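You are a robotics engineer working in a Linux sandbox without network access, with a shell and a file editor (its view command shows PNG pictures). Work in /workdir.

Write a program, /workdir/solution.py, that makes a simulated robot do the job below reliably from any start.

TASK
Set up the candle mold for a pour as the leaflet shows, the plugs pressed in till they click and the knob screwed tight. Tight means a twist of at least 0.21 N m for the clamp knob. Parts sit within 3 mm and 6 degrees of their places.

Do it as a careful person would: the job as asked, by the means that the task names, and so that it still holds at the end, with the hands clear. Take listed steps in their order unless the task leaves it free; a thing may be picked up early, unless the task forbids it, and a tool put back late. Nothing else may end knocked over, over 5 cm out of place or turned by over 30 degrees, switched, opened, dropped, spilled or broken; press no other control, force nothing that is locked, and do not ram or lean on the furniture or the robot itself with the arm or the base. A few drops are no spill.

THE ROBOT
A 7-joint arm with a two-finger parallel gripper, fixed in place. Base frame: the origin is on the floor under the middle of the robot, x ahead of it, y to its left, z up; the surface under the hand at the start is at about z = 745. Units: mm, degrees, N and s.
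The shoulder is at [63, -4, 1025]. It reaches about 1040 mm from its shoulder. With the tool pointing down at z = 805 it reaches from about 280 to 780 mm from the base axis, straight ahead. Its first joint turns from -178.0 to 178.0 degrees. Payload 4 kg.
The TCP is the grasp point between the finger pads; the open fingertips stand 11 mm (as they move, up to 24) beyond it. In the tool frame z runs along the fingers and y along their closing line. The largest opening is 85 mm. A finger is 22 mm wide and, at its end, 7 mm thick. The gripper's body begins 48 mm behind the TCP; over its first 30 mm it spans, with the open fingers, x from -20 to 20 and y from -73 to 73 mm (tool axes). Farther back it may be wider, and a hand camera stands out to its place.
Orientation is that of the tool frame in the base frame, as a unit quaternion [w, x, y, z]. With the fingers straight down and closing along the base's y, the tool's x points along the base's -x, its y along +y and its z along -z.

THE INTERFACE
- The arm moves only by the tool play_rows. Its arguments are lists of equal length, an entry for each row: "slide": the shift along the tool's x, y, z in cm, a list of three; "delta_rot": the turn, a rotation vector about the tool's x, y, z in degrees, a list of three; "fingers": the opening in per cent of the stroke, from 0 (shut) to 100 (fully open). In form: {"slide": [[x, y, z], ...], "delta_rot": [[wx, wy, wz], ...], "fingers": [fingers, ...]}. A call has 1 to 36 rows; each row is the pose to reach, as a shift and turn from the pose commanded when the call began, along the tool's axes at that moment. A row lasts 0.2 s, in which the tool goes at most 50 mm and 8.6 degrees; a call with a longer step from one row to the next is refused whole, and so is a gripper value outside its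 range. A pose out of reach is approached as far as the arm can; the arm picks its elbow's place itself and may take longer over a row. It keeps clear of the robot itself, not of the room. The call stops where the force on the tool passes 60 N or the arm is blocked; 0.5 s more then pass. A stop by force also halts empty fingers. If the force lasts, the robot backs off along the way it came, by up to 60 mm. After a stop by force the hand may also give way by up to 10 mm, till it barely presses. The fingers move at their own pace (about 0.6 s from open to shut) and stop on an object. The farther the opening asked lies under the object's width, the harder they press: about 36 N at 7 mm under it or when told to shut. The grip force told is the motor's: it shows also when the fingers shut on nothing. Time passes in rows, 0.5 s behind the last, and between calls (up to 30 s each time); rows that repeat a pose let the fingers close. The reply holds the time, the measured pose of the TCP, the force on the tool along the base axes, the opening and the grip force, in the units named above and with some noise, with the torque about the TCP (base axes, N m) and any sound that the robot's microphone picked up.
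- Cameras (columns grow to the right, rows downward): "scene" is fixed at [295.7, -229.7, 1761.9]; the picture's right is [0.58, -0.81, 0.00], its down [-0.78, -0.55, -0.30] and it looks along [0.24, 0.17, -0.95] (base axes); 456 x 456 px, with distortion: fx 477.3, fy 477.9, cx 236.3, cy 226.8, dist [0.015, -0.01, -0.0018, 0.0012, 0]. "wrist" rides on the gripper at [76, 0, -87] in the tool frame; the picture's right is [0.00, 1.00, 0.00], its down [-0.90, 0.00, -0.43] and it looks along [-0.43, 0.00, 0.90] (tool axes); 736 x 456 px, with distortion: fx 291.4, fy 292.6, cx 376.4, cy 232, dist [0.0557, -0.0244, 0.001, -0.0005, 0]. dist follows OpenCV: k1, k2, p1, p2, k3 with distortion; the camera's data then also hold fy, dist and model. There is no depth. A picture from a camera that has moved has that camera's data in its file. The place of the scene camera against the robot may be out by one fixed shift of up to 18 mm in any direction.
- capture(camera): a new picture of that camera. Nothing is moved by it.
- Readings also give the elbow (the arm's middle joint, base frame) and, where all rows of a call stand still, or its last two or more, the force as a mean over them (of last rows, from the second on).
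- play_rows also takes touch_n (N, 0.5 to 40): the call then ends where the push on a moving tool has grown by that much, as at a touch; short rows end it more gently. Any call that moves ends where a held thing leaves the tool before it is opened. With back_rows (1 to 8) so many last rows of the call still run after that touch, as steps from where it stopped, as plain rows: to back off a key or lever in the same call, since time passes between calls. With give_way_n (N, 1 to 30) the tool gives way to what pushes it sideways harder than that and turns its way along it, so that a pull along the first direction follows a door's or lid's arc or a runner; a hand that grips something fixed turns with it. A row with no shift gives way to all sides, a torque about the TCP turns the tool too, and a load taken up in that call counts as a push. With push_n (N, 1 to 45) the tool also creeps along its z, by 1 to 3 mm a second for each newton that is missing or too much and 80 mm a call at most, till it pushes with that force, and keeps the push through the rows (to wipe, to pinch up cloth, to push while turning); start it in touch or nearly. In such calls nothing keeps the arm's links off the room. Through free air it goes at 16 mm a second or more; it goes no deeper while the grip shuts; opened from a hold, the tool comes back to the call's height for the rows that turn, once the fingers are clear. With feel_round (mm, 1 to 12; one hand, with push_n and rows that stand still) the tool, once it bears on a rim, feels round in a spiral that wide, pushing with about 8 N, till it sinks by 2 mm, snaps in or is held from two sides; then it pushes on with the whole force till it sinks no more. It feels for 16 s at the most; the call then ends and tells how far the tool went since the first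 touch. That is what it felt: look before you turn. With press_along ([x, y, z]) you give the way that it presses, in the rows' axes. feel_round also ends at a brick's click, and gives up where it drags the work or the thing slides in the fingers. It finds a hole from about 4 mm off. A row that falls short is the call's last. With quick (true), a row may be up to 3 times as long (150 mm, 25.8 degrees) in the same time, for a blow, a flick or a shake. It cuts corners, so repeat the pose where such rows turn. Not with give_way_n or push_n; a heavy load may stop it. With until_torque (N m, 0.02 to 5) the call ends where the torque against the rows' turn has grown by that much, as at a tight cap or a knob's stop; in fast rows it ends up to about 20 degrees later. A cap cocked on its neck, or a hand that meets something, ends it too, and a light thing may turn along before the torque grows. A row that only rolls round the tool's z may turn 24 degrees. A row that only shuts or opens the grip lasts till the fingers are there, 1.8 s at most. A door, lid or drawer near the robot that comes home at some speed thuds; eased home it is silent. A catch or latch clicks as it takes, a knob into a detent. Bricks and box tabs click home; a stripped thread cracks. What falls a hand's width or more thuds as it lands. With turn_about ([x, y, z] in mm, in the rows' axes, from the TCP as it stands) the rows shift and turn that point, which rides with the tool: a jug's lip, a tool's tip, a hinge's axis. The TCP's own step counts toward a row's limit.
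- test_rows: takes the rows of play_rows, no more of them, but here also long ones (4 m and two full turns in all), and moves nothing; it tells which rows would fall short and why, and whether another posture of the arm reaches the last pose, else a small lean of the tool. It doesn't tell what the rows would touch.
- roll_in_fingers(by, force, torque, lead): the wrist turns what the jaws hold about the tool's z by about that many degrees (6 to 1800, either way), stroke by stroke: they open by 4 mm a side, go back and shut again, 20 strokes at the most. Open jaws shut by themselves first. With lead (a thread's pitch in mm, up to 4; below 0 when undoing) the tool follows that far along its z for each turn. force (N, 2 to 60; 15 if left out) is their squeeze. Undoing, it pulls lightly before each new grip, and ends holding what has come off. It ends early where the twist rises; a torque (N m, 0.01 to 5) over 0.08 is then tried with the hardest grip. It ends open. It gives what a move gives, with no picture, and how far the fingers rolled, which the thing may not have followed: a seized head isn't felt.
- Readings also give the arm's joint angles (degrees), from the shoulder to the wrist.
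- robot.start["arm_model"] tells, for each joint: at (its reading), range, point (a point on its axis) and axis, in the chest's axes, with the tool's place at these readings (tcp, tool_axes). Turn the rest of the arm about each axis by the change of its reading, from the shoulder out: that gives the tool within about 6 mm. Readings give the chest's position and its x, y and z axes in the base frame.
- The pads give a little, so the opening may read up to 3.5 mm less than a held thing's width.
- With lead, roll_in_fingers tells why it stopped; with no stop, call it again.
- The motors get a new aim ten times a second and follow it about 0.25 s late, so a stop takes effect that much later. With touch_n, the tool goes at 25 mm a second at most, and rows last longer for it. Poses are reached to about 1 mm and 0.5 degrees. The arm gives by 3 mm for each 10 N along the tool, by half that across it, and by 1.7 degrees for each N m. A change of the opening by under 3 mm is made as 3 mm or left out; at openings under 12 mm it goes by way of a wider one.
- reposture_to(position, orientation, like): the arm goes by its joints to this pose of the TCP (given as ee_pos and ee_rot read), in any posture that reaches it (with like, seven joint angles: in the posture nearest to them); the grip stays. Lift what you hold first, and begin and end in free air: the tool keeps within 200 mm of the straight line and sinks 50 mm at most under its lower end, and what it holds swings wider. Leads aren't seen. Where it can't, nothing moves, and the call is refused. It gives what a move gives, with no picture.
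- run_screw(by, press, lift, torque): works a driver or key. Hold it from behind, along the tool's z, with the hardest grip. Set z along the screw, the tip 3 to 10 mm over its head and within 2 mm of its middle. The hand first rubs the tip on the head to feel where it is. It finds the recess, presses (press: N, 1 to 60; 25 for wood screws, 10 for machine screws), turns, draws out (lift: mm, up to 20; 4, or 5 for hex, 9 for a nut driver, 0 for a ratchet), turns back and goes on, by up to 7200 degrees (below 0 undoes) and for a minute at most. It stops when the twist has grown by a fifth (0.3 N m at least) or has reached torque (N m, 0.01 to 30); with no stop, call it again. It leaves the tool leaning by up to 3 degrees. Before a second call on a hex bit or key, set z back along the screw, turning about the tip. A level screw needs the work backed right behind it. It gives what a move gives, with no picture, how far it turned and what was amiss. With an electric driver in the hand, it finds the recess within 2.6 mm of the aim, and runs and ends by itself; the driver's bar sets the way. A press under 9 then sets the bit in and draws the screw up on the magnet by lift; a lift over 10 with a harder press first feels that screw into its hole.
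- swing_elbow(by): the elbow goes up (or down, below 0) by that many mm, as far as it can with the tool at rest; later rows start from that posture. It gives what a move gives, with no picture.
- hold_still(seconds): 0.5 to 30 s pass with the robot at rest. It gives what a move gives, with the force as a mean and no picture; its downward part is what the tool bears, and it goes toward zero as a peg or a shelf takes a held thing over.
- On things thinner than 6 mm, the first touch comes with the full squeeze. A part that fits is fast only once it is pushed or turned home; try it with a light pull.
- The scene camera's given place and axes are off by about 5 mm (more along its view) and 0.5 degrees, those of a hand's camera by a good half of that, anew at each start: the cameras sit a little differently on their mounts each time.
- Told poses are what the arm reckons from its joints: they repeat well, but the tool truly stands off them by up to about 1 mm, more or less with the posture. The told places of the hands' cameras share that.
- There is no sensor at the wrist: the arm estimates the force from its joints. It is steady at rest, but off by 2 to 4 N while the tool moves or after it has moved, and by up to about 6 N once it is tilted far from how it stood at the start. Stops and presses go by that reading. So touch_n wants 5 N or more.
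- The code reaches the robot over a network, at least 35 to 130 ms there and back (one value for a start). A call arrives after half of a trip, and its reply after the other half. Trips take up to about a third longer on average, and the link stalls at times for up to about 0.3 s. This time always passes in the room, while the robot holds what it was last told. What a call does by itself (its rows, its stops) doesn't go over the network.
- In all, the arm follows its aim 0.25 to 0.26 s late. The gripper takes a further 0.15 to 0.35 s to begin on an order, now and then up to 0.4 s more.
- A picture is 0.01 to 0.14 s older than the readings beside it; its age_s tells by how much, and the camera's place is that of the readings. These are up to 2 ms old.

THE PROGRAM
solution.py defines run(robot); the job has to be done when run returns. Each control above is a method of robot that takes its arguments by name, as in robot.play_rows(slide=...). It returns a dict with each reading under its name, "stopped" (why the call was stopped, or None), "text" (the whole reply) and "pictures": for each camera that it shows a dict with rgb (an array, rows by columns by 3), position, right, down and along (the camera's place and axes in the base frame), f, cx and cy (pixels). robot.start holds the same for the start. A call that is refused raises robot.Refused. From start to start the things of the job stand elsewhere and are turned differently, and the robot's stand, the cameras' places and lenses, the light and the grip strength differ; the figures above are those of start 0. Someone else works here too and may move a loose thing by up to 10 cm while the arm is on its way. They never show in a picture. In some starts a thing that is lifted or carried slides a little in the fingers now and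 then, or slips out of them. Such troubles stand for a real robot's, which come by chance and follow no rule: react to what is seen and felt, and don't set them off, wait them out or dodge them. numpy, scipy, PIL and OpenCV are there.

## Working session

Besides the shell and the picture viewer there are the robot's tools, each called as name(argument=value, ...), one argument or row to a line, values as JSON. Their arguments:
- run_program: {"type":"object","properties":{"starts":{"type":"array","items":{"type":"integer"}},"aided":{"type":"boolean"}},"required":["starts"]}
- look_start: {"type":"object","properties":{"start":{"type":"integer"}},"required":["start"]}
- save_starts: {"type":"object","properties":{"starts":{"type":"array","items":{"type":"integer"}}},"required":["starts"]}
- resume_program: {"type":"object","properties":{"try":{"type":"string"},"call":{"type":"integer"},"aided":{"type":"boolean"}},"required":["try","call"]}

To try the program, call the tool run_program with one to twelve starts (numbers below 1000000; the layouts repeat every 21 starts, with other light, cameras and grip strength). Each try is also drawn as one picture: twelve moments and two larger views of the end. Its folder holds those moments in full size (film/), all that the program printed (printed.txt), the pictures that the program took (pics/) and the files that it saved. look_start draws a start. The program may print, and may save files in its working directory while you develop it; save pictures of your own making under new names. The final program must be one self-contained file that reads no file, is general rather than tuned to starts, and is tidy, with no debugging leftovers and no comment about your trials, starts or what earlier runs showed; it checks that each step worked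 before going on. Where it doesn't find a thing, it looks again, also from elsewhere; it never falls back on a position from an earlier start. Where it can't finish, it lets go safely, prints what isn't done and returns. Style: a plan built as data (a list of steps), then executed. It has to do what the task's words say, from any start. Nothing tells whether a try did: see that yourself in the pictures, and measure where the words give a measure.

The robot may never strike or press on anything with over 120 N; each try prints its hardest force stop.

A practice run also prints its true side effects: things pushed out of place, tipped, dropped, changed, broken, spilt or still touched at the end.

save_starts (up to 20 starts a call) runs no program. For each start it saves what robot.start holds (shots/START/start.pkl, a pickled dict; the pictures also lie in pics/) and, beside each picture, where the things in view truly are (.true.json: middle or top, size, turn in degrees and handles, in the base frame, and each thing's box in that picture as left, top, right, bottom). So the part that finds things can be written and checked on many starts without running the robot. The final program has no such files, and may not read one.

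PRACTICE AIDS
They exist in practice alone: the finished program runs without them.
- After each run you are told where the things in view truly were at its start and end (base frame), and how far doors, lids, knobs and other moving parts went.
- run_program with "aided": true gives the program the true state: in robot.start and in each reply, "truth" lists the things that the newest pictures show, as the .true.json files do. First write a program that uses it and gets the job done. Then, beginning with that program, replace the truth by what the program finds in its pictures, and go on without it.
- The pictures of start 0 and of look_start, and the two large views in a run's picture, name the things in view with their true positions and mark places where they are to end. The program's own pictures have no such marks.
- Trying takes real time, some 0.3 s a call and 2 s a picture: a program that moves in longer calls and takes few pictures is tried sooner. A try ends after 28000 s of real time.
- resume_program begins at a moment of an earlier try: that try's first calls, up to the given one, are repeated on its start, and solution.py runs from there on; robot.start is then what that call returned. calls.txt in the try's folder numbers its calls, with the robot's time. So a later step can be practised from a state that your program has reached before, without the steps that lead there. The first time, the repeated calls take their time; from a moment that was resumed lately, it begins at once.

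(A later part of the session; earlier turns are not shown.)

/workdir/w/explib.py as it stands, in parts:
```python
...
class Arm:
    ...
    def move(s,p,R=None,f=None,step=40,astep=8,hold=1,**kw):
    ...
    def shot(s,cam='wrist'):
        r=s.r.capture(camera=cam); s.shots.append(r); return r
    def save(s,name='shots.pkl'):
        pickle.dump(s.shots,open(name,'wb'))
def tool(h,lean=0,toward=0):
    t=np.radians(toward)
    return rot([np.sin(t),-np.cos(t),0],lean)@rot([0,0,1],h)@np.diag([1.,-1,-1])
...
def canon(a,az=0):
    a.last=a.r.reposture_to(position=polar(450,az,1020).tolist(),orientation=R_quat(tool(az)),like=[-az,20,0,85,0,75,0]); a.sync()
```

View /workdir/w/m.png

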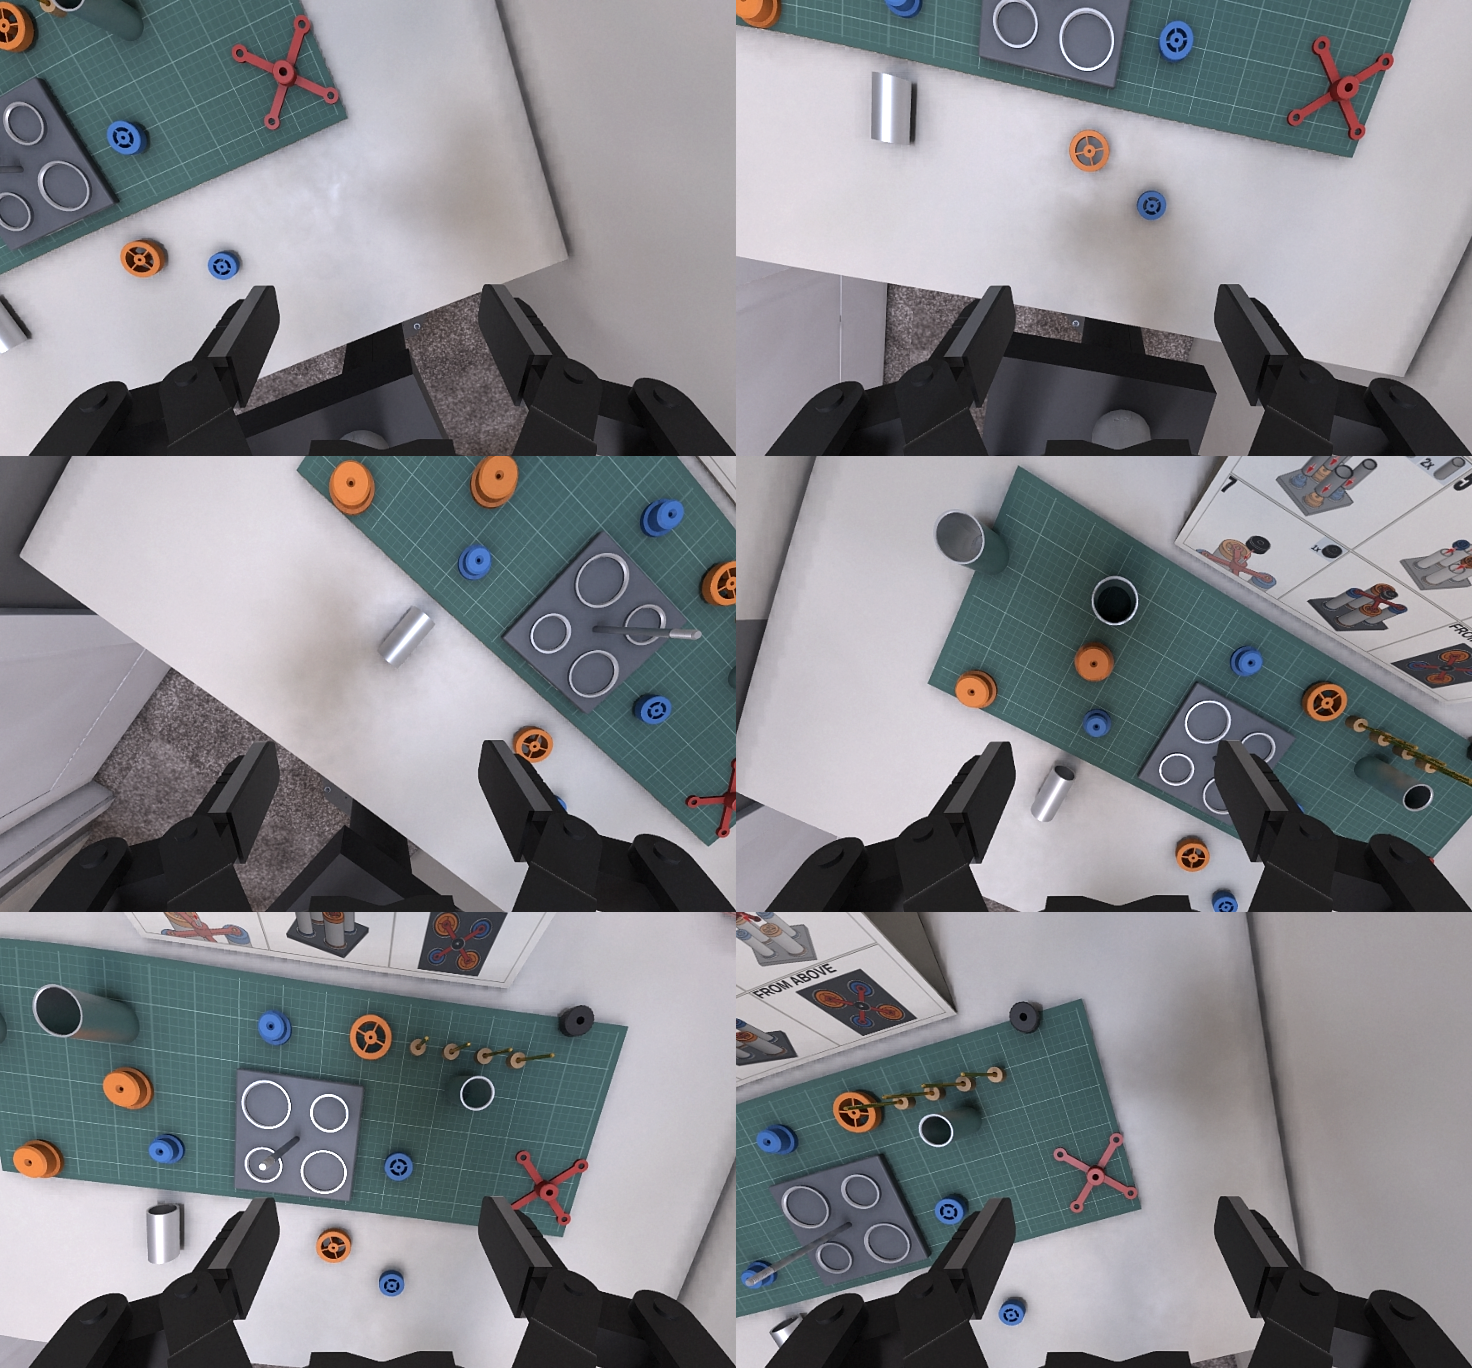

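View /workdir/w/m2.png

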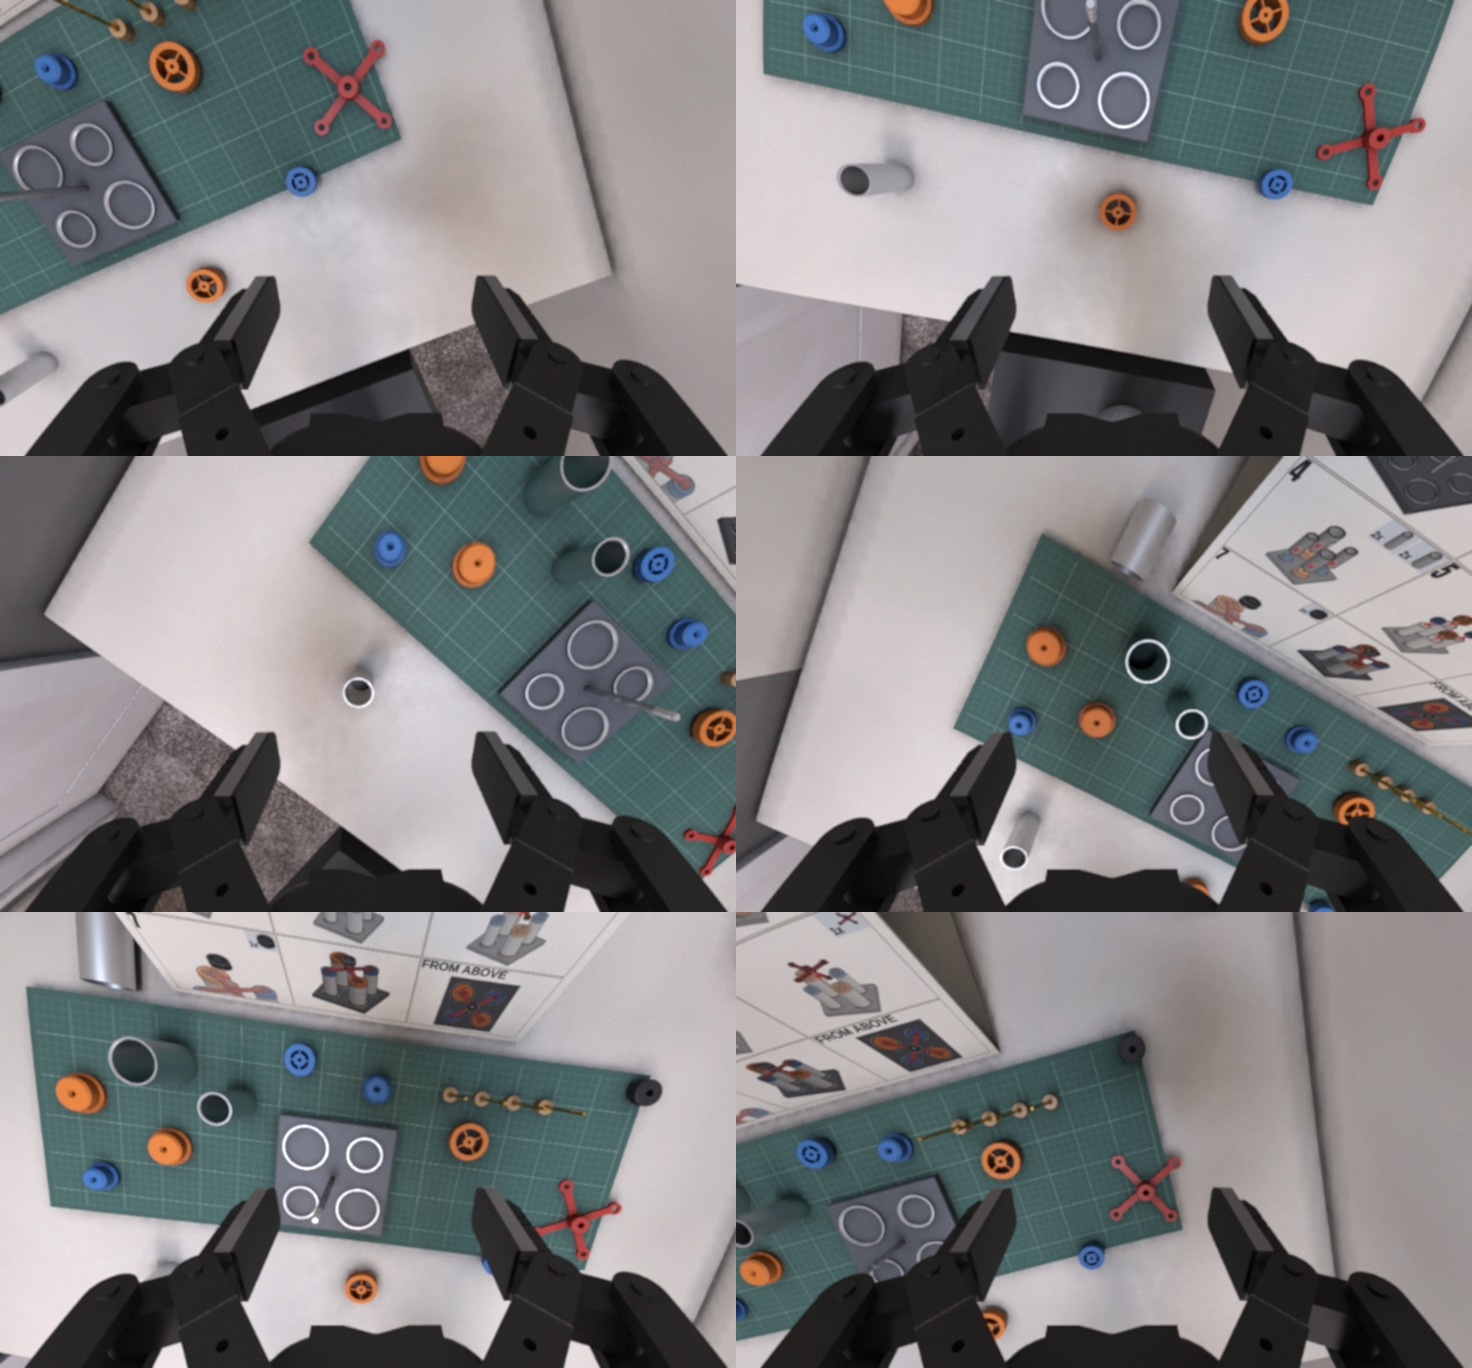

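```bash
cd /workdir && cat > w/e1.py <<'E'
def reach_ok(p,R): 
    w=p-309.5*R[:,2]; return np.hypot(np.hypot(w[0],w[1])-62,w[2]-1025)<715
def run(robot):
    a=Arm(robot)
    canon(a,0)
    b=np.array([590,36,767.])
    def view(T,h,lean,dist,name,f=100):
        R=tool(h,lean,h)
        p=T-dist*R[:,2]
        a.move([p[0],p[1],max(p[2],930)],R,f); a.move(p,R,f,hold=2); r=a.shot(); r['read']=a.last; r['name']=name
        a.move([p[0],p[1],max(p[2],930)],R,f)
    for h in (-150,-100,-50,0,50,100,150):
        a.move(a.p,tool(h-25)) if h>-150 else a.move([590,36,940],tool(h))
        view(b,h,0,160,'base'); view(b,h,20,175,'base'); view(b,h,-20,175,'base')
    for n,T,hs in (('wplug',[493,325,764],(120,30,-60)),('splug',[404,-63,755],(-120,0,120)),('wring',[416,21,753],(120,0,-120)),('sring',[545,-238,762],(-140,-20,100)),('knob',[697,-251,763],(120,180-45,-110)),('wtube',[645,253,800],(-100,20,140)),('stube',[585,403,800],(160,40,-80))):
        T=np.array(T,float)
        for h in hs:
            a.move([a.p[0],a.p[1],930],tool(np.degrees(np.arctan2(T[1],T[0]))))
            view(T,h,0,70,n)
        if n not in ('knob',):
            R=tool(h,40,h+180); p=T-60*R[:,2]; a.move([p[0],p[1],930],R); a.move(p,R,hold=2); r=a.shot(); r['read']=a.last; r['name']=n; a.move([p[0],p[1],930],R)
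    a.save()
E
cat w/explib.py w/e1.py > solution.py
```

```text
(no output)
```

run_program(
  starts=[0],
)

```text
start 0: the program ran to its end; ended at 318 s after 221 calls; force stops 0; side effects: none; picture: runs/006_start0/film.png
truly, at the start (base frame, mm): wick pin middle [710.0, -94.0, 797.0], turned -90.0 degrees; wide mold tube middle [645.0, 253.0, 789.0], turned -125.0 degrees; wide centering ring middle [416.0, 21.0, 753.0], turned 139.0 degrees; wick pin middle [710.0, -134.0, 797.0], turned -90.0 degrees; slim mold tube middle [659.0, -84.0, 789.0], turned -56.0 degrees; slim centering ring middle [704.0, 9.0, 762.0], turned -37.0 degrees; wick pin middle [710.0, -174.0, 797.0], turned -90.0 degrees; slim mold tube middle [585.0, 403.0, 789.0], turned 145.0 degrees; slim centering ring middle [545.0, -238.0, 762.0], turned 177.0 degrees; wick pin middle [710.0, -214.0, 797.0], turned -90.0 degrees; wide mold tube middle [687.0, 402.0, 789.0], turned -164.0 degrees; wide centering ring middle [615.0, -165.0, 762.0], turned -90.0 degrees; clamp cross middle [555.0, -342.0, 762.0], turned -42.0 degrees; wide mold plug middle [493.0, 325.0, 764.0], turned -75.0 degrees; slim mold plug middle [404.0, -63.0, 755.0], turned -119.0 degrees; slim mold plug middle [743.0, 151.0, 764.0], turned -79.0 degrees
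truly, at the end (base frame, mm): wick pin middle [710.0, -94.0, 797.0], turned -90.0 degrees; wide mold tube middle [645.0, 253.0, 789.0], turned -125.0 degrees; wide centering ring middle [416.0, 21.0, 753.0], turned 139.0 degrees; wick pin middle [710.0, -134.0, 797.0], turned -90.0 degrees; slim mold tube middle [659.0, -84.0, 789.0], turned -56.0 degrees; slim centering ring middle [704.0, 9.0, 762.0], turned -37.0 degrees; wick pin middle [710.0, -174.0, 797.0], turned -90.0 degrees; slim mold tube middle [585.0, 403.0, 789.0], turned 145.0 degrees; slim centering ring middle [545.0, -238.0, 762.0], turned 177.0 degrees; wick pin middle [710.0, -214.0, 797.0], turned -90.0 degrees; wide mold tube middle [687.0, 402.0, 789.0], turned -164.0 degrees; wide centering ring middle [615.0, -165.0, 762.0], turned -90.0 degrees; clamp cross middle [555.0, -342.0, 762.0], turned -42.0 degrees; wide mold plug middle [493.0, 325.0, 764.0], turned -75.0 degrees; slim mold plug middle [404.0, -63.0, 755.0], turned -119.0 degrees; slim mold plug middle [743.0, 151.0, 764.0], turned -79.0 degrees
```

```bash
cd /workdir && mkdir -p src && cat > src/10_geometry.py <<'E'
# ---------------------------------------------------------------- geometry

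UP = np.array([0.0, 0.0, 1.0])


def vec(*values):
    return np.array(values, float)


def norm(v):
    return float(np.linalg.norm(v))


def unit(v):
    v = np.asarray(v, float)
    return v / np.maximum(np.linalg.norm(v, axis=-1, keepdims=True), 1e-9)


def wrap(angle, period=360.0):
    return (angle + period / 2) % period - period / 2


def bearing(v):
    """Compass angle of a vector's horizontal part, in degrees."""
    return float(np.degrees(np.arctan2(v[1], v[0])))


def compass(angle):
    return vec(np.cos(np.radians(angle)), np.sin(np.radians(angle)), 0)


def angle_between(a, b):
    return float(np.degrees(np.arccos(np.clip(unit(a) @ unit(b), -1, 1))))


def turn(axis, degrees):
    return Rotation.from_rotvec(unit(axis) * np.radians(degrees)).as_matrix()


def turn_vector(matrix):
    return Rotation.from_matrix(matrix).as_rotvec(degrees=True)


def from_turn_vector(degrees):
    return Rotation.from_rotvec(degrees, degrees=True).as_matrix()


def swing(a, b):
    """The shortest rotation that takes direction a to direction b."""
    axis = np.cross(unit(a), unit(b))
    if norm(axis) < 1e-9:
        axis = np.cross(a, vec(0.6, 0.8, 0.0) if abs(a[2]) > 0.5 else UP)
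    return turn(axis, angle_between(a, b))


class Pose:
    """A rigid frame: origin p and axes R (as columns)."""

    def __init__(self, p, R=None):
        self.p = np.array(p, float)
        self.R = np.eye(3) if R is None else np.array(R, float)

    def __mul__(self, other):
        return Pose(self.p + self.R @ other.p, self.R @ other.R)

    def inverse(self):
        return Pose(-self.R.T @ self.p, self.R.T)

    def to_world(self, points):
        return np.asarray(points, float) @ self.R.T + self.p

    def to_local(self, points):
        return (np.asarray(points, float) - self.p) @ self.R

    def shifted(self, shift):
        return Pose(self.p + shift, self.R)

    def raised(self, height):
        return self.shifted(UP * height)

    @property
    def axis(self):
        return self.R[:, 2]

    @property
    def tilt(self):
        return angle_between(self.axis, UP)

    @property
    def yaw(self):
        return bearing(swing(self.axis, UP) @ self.R[:, 0])
E
cat > w/v0.py <<'E'
import numpy as np, cv2, pickle
from scipy.spatial.transform import Rotation
from scipy.optimize import least_squares
exec(open('/workdir/src/10_geometry.py').read())
class V:
    def __init__(s,pic):
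        s.rgb=pic['rgb']; s.told=Pose(pic['position'],Rotation.from_matrix(np.c_[pic['right'],pic['down'],pic['along']]).as_matrix()); s.pose=s.told; s.pic=pic
        s.g=cv2.GaussianBlur(cv2.cvtColor(s.rgb,cv2.COLOR_RGB2GRAY).astype(np.float32),(0,0),0.7)
    def project(s,P,pose=None):
        q=(pose or s.pose).to_local(P); z=np.maximum(q[...,2],1); x=q[...,0]/z; y=q[...,1]/z
        k1,k2,p1,p2,k3=s.pic['dist']; r2=np.minimum(x*x+y*y,3.); k=1+r2*(k1+r2*(k2+r2*k3))
        return np.stack([s.pic['cx']+s.pic['f']*(x*k+2*p1*x*y+p2*(r2+2*x*x)),s.pic['cy']+s.pic['fy']*(y*k+p1*(r2+2*y*y)+2*p2*x*y)],-1)
    def sample(s,img,uv): 
        return cv2.remap(img,uv[...,0].astype(np.float32),uv[...,1].astype(np.float32),cv2.INTER_CUBIC)
    def rect(s,c,half,res,z,img=None):
        t=np.arange(-half,half+1e-6,res); X,Y=np.meshgrid(c[0]-t,c[1]-t,indexing='ij')
        return s.sample(s.rgb if img is None else img,s.project(np.stack([X,Y,X*0+z],-1)))
def corr(x): return Pose(x[:3],from_turn_vector(x[3:6]))
def quat_pose(r):
    q=r['ee_rot']; return Pose(r['ee_pos'],Rotation.from_quat([q[1],q[2],q[3],q[0]]).as_matrix())
E
cat > w/a.py <<'E'
import sys; sys.path.insert(0,'w')
from v0 import *
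S=pickle.load(open('runs/006_start0/shots.pkl','rb'))
Vs=[V(s['pictures']['wrist']) for s in S]
H=np.array([np.r_[(quat_pose(s['read']).inverse()*v.told).p,turn_vector((quat_pose(s['read']).inverse()*v.told).R)] for s,v in zip(S,Vs)])
print(H.mean(0).round(2),H.std(0).round(2), (quat_pose(S[0]['read']).inverse()*Vs[0].told).R.round(4))
L=[Vs[i].rect([590,36],150,.5,754)[:,:,::-1] for i in (0,9,18)]
for im in L: pass
cv2.imwrite('w/m.png',np.hstack(L))
for i in (0,9,18):
    g=Vs[i].rect([590,36],150,.25,754,Vs[i].g); rgb=Vs[i].rect([590,36],150,.25,754).astype(float); m=(rgb[...,1]>rgb[...,0]*1.2)
    h=(g-cv2.GaussianBlur(g,(0,0),6))*m
    for ax,c in((1,590),(0,36)):
        pr=h.sum(ax); t=c-np.arange(-150,150.01,.25)
        per=np.arange(8,12,.005); F=[np.sum(pr*np.exp(2j*np.pi*(t-c)/p)) for p in per]; k=np.argmax(np.abs(F)); print(i,ax,per[k].round(3),(np.angle(F[k])/2/np.pi*per[k]).round(2))
E
python3 w/a.py
```

```text
[ 7.640e+01 -3.000e-02 -8.608e+01 -2.000e+01 -2.000e+01  8.838e+01] [0.53 0.56 0.21 0.06 0.07 0.04] [[-1.000e-03 -9.022e-01 -4.314e-01]
 [ 1.000e+00 -5.000e-04 -1.200e-03]
 [ 9.000e-04 -4.314e-01  9.022e-01]]
0 1 10.26 4.63
0 0 10.205 0.95
9 1 10.37 -4.93
9 0 10.155 -4.01
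18 1 10.285 2.14
18 0 10.195 2.0
```

View /workdir/w/m.png

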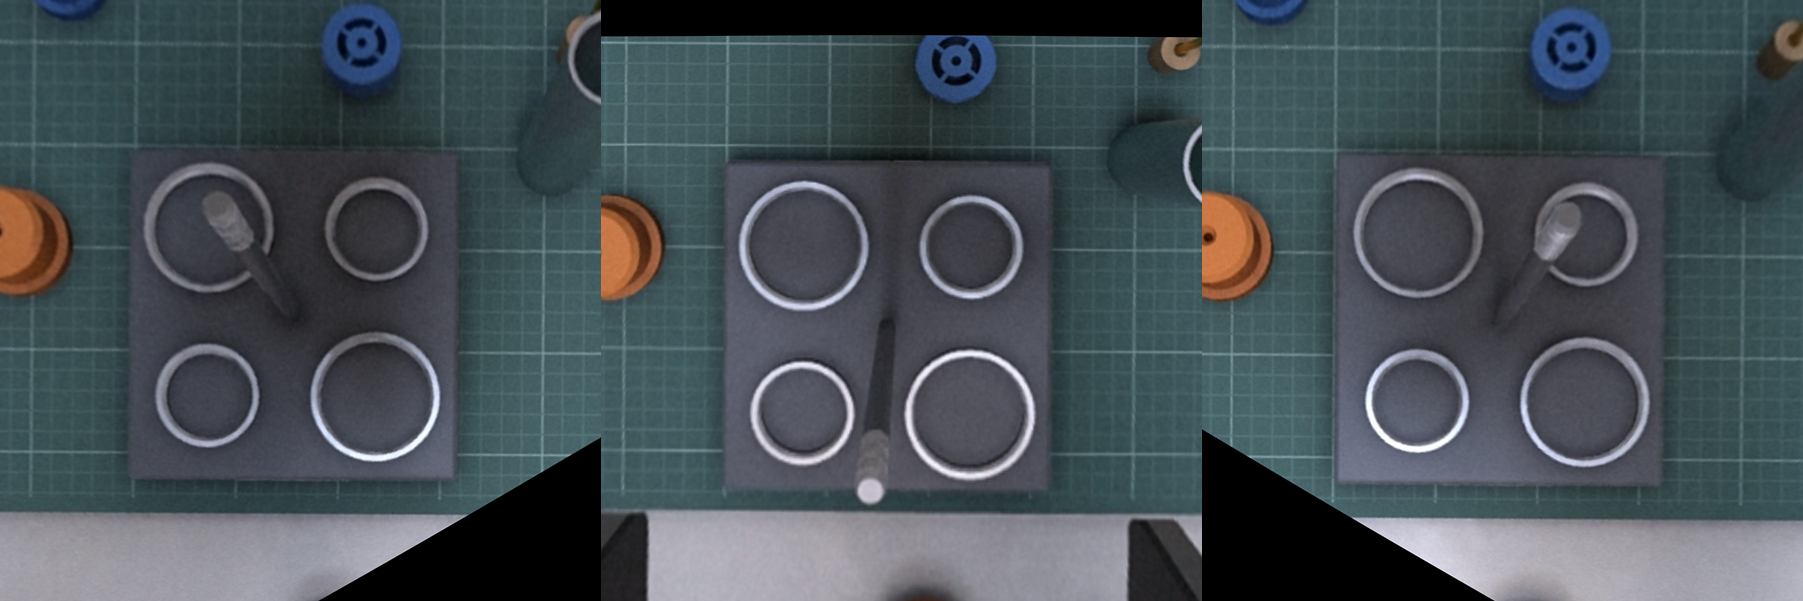

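```bash
cd /workdir && cat > w/a.py <<'E'
import sys; sys.path.insert(0,'w')
from v0 import *
np.set_printoptions(suppress=True,precision=2,linewidth=200)
S=pickle.load(open('runs/006_start0/shots.pkl','rb'))
Vs=[V(s['pictures']['wrist']) for s in S]
T=[quat_pose(s['read']) for s in S]
A=np.vstack([np.c_[t.R,np.eye(3)] for t in T]); b=np.concatenate([v.told.p-t.p for v,t in zip(Vs,T)])
x=np.linalg.lstsq(A,b,rcond=None)[0]; print(x,(A@x-b).reshape(-1,3).std(0))
B=Vs[:21]
def ridge(v,P,N,reach,sig=1.0):
    uv=v.project(P); t=v.project(P+np.cross(N,UP)*.1)-uv; n=unit(np.c_[-t[:,1],t[:,0]]); s=np.arange(-reach-4,reach+4.01,.25)
    pr=sum(v.sample(v.g,uv[:,None]+n[:,None]*s[None,:,None]+k*unit(t)[:,None]) for k in(-2,-1,0,1,2))/5
    from scipy.ndimage import gaussian_filter1d as gf
    r=(gf(pr,sig*4,axis=1)-gf(pr,sig*8,axis=1))[:,16:-16]; k=r.argmax(1); ok=(k>0)&(k<r.shape[1]-1); k=np.clip(k,1,r.shape[1]-2); i=np.arange(len(k))
    a,b,c=r[i,k-1],r[i,k],r[i,k+1]; d=s[16:-16][k]+.25*.5*(a-c)/(a-2*b+c-1e-9)
    ok&=(uv[:,0]>10)&(uv[:,0]<725)&(uv[:,1]>10)&((uv[:,1]<270)|((abs(uv[:,0]-376)<90)&(uv[:,1]<380)))
    return uv+n*d[:,None],n,ok,b
ang=np.radians(np.arange(0,360,6)); C=np.c_[np.cos(ang),np.sin(ang),0*ang]
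def rings(q):
    P=[];N=[]
    for sx,sy in((1,1),(-1,-1),(1,-1),(-1,1)):
        P.append(C*(q[3] if sx==sy else q[4])+[q[0]+sx*q[5],q[1]+sy*q[5],q[2]]);N.append(C)
    return np.vstack(P),np.vstack(N)
x=np.r_[np.zeros(6),585,41,770,28,22,38.5]
for reach in(12,8,4,2,2):
    obs=[]
    for v in B:
        v.pose=v.told*corr(x); uv,n,ok,b=ridge(v,*rings(x[6:]),reach,1.5); obs.append((uv,n,ok&(b>3)))
    def f(x): 
        P,_=rings(x[6:]); return np.concatenate([((v.project(P,v.told*corr(x))-uv)*n).sum(1)[ok] for v,(uv,n,ok) in zip(B,obs)])
    r=least_squares(f,x,loss='cauchy',f_scale=reach/4); x=r.x; print(reach,x,np.median(abs(r.fun)))
mount=x[:6]
for v in Vs: v.pose=v.told*corr(mount)
for i in (0,9,18):
    g=Vs[i].rect([590,36],150,.25,754,Vs[i].g); rgb=Vs[i].rect([590,36],150,.25,754).astype(float); m=(rgb[...,1]>rgb[...,0]*1.2)
    h=(g-cv2.GaussianBlur(g,(0,0),6))*m
    for ax,c in((1,590),(0,36)):
        pr=h.sum(ax); t=c-np.arange(-150,150.01,.25)
        per=np.arange(8,12,.005); F=[np.sum(pr*np.exp(2j*np.pi*(t-c)/p)) for p in per]; k=np.argmax(np.abs(F)); print(i,ax,per[k].round(3),(np.angle(F[k])/2/np.pi*per[k]).round(2))
np.save('w/mount0.npy',mount)
E
python3 w/a.py
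```

```text
[ 76.36  -0.01 -86.64  -0.25  -0.68  -0.59] [0.17 0.14 0.15]
12 [  3.15  -0.24   2.88  -0.13  -0.07  -0.49 579.73  40.11 768.87  28.02  21.84  39.02] 0.3656367317243034
8 [  2.69  -0.38   2.79  -0.16   0.03  -0.46 579.71  40.12 768.87  28.37  22.28  39.04] 0.1759006585059707
4 [  2.69  -0.38   2.61  -0.16   0.03  -0.47 579.72  40.13 768.91  28.4   22.3   39.06] 0.17073411919841808
2 [  2.7   -0.37   2.73  -0.16   0.03  -0.47 579.75  40.12 768.97  28.4   22.31  39.04] 0.15926313635504158
2 [  2.7   -0.37   2.73  -0.16   0.03  -0.47 579.75  40.12 768.97  28.4   22.31  39.04] 0.15994166251869119
0 1 10.165 4.17
0 0 10.115 3.66
9 1 10.25 4.47
9 0 10.07 3.95
18 1 10.16 4.08
18 0 10.105 3.89
```

```bash
cd /workdir && cat > w/a.py <<'E'
import sys; sys.path.insert(0,'w')
from v0 import *
np.set_printoptions(suppress=True,precision=2,linewidth=200)
S=pickle.load(open('runs/006_start0/shots.pkl','rb'))
Vs=[V(s['pictures']['wrist']) for s in S]; m=np.load('w/mount0.npy')
for v in Vs: v.pose=v.told*corr(m)
names=[s['name'] for s in S]
def side(v,c,z0,half=32,h=32,res=.125):
    d=unit(np.r_[(np.array(c)-v.pose.p[:2]),0]); e=np.cross(d,UP)
    a,b=np.meshgrid(np.arange(-half,half,res),np.arange(h,-16,-res))
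    return v.sample(v.rgb,v.project(np.r_[c,z0]+a[...,None]*e+b[...,None]*UP))
L=[]
for n,c,z in(('wplug',(493,325),754),('splug',(404,-63),745),('wring',(416,21),745),('sring',(545,-238),754),('wtube',(645,253),805),('knob',(697,-251),754)):
    i=max(k for k in range(len(S)) if names[k]==n)
    im=cv2.convertScaleAbs(side(Vs[i],c,z)[:,:,::-1],alpha=1.5)
    for k in range(0,31,5): im[int((32-k)*8),::8]=(0,255,255)
    L.append(im)
cv2.imwrite('w/m.png',np.vstack([np.hstack(L[:3]),np.hstack(L[3:])]))
E
python3 w/a.py
```

```text
(no output)
```

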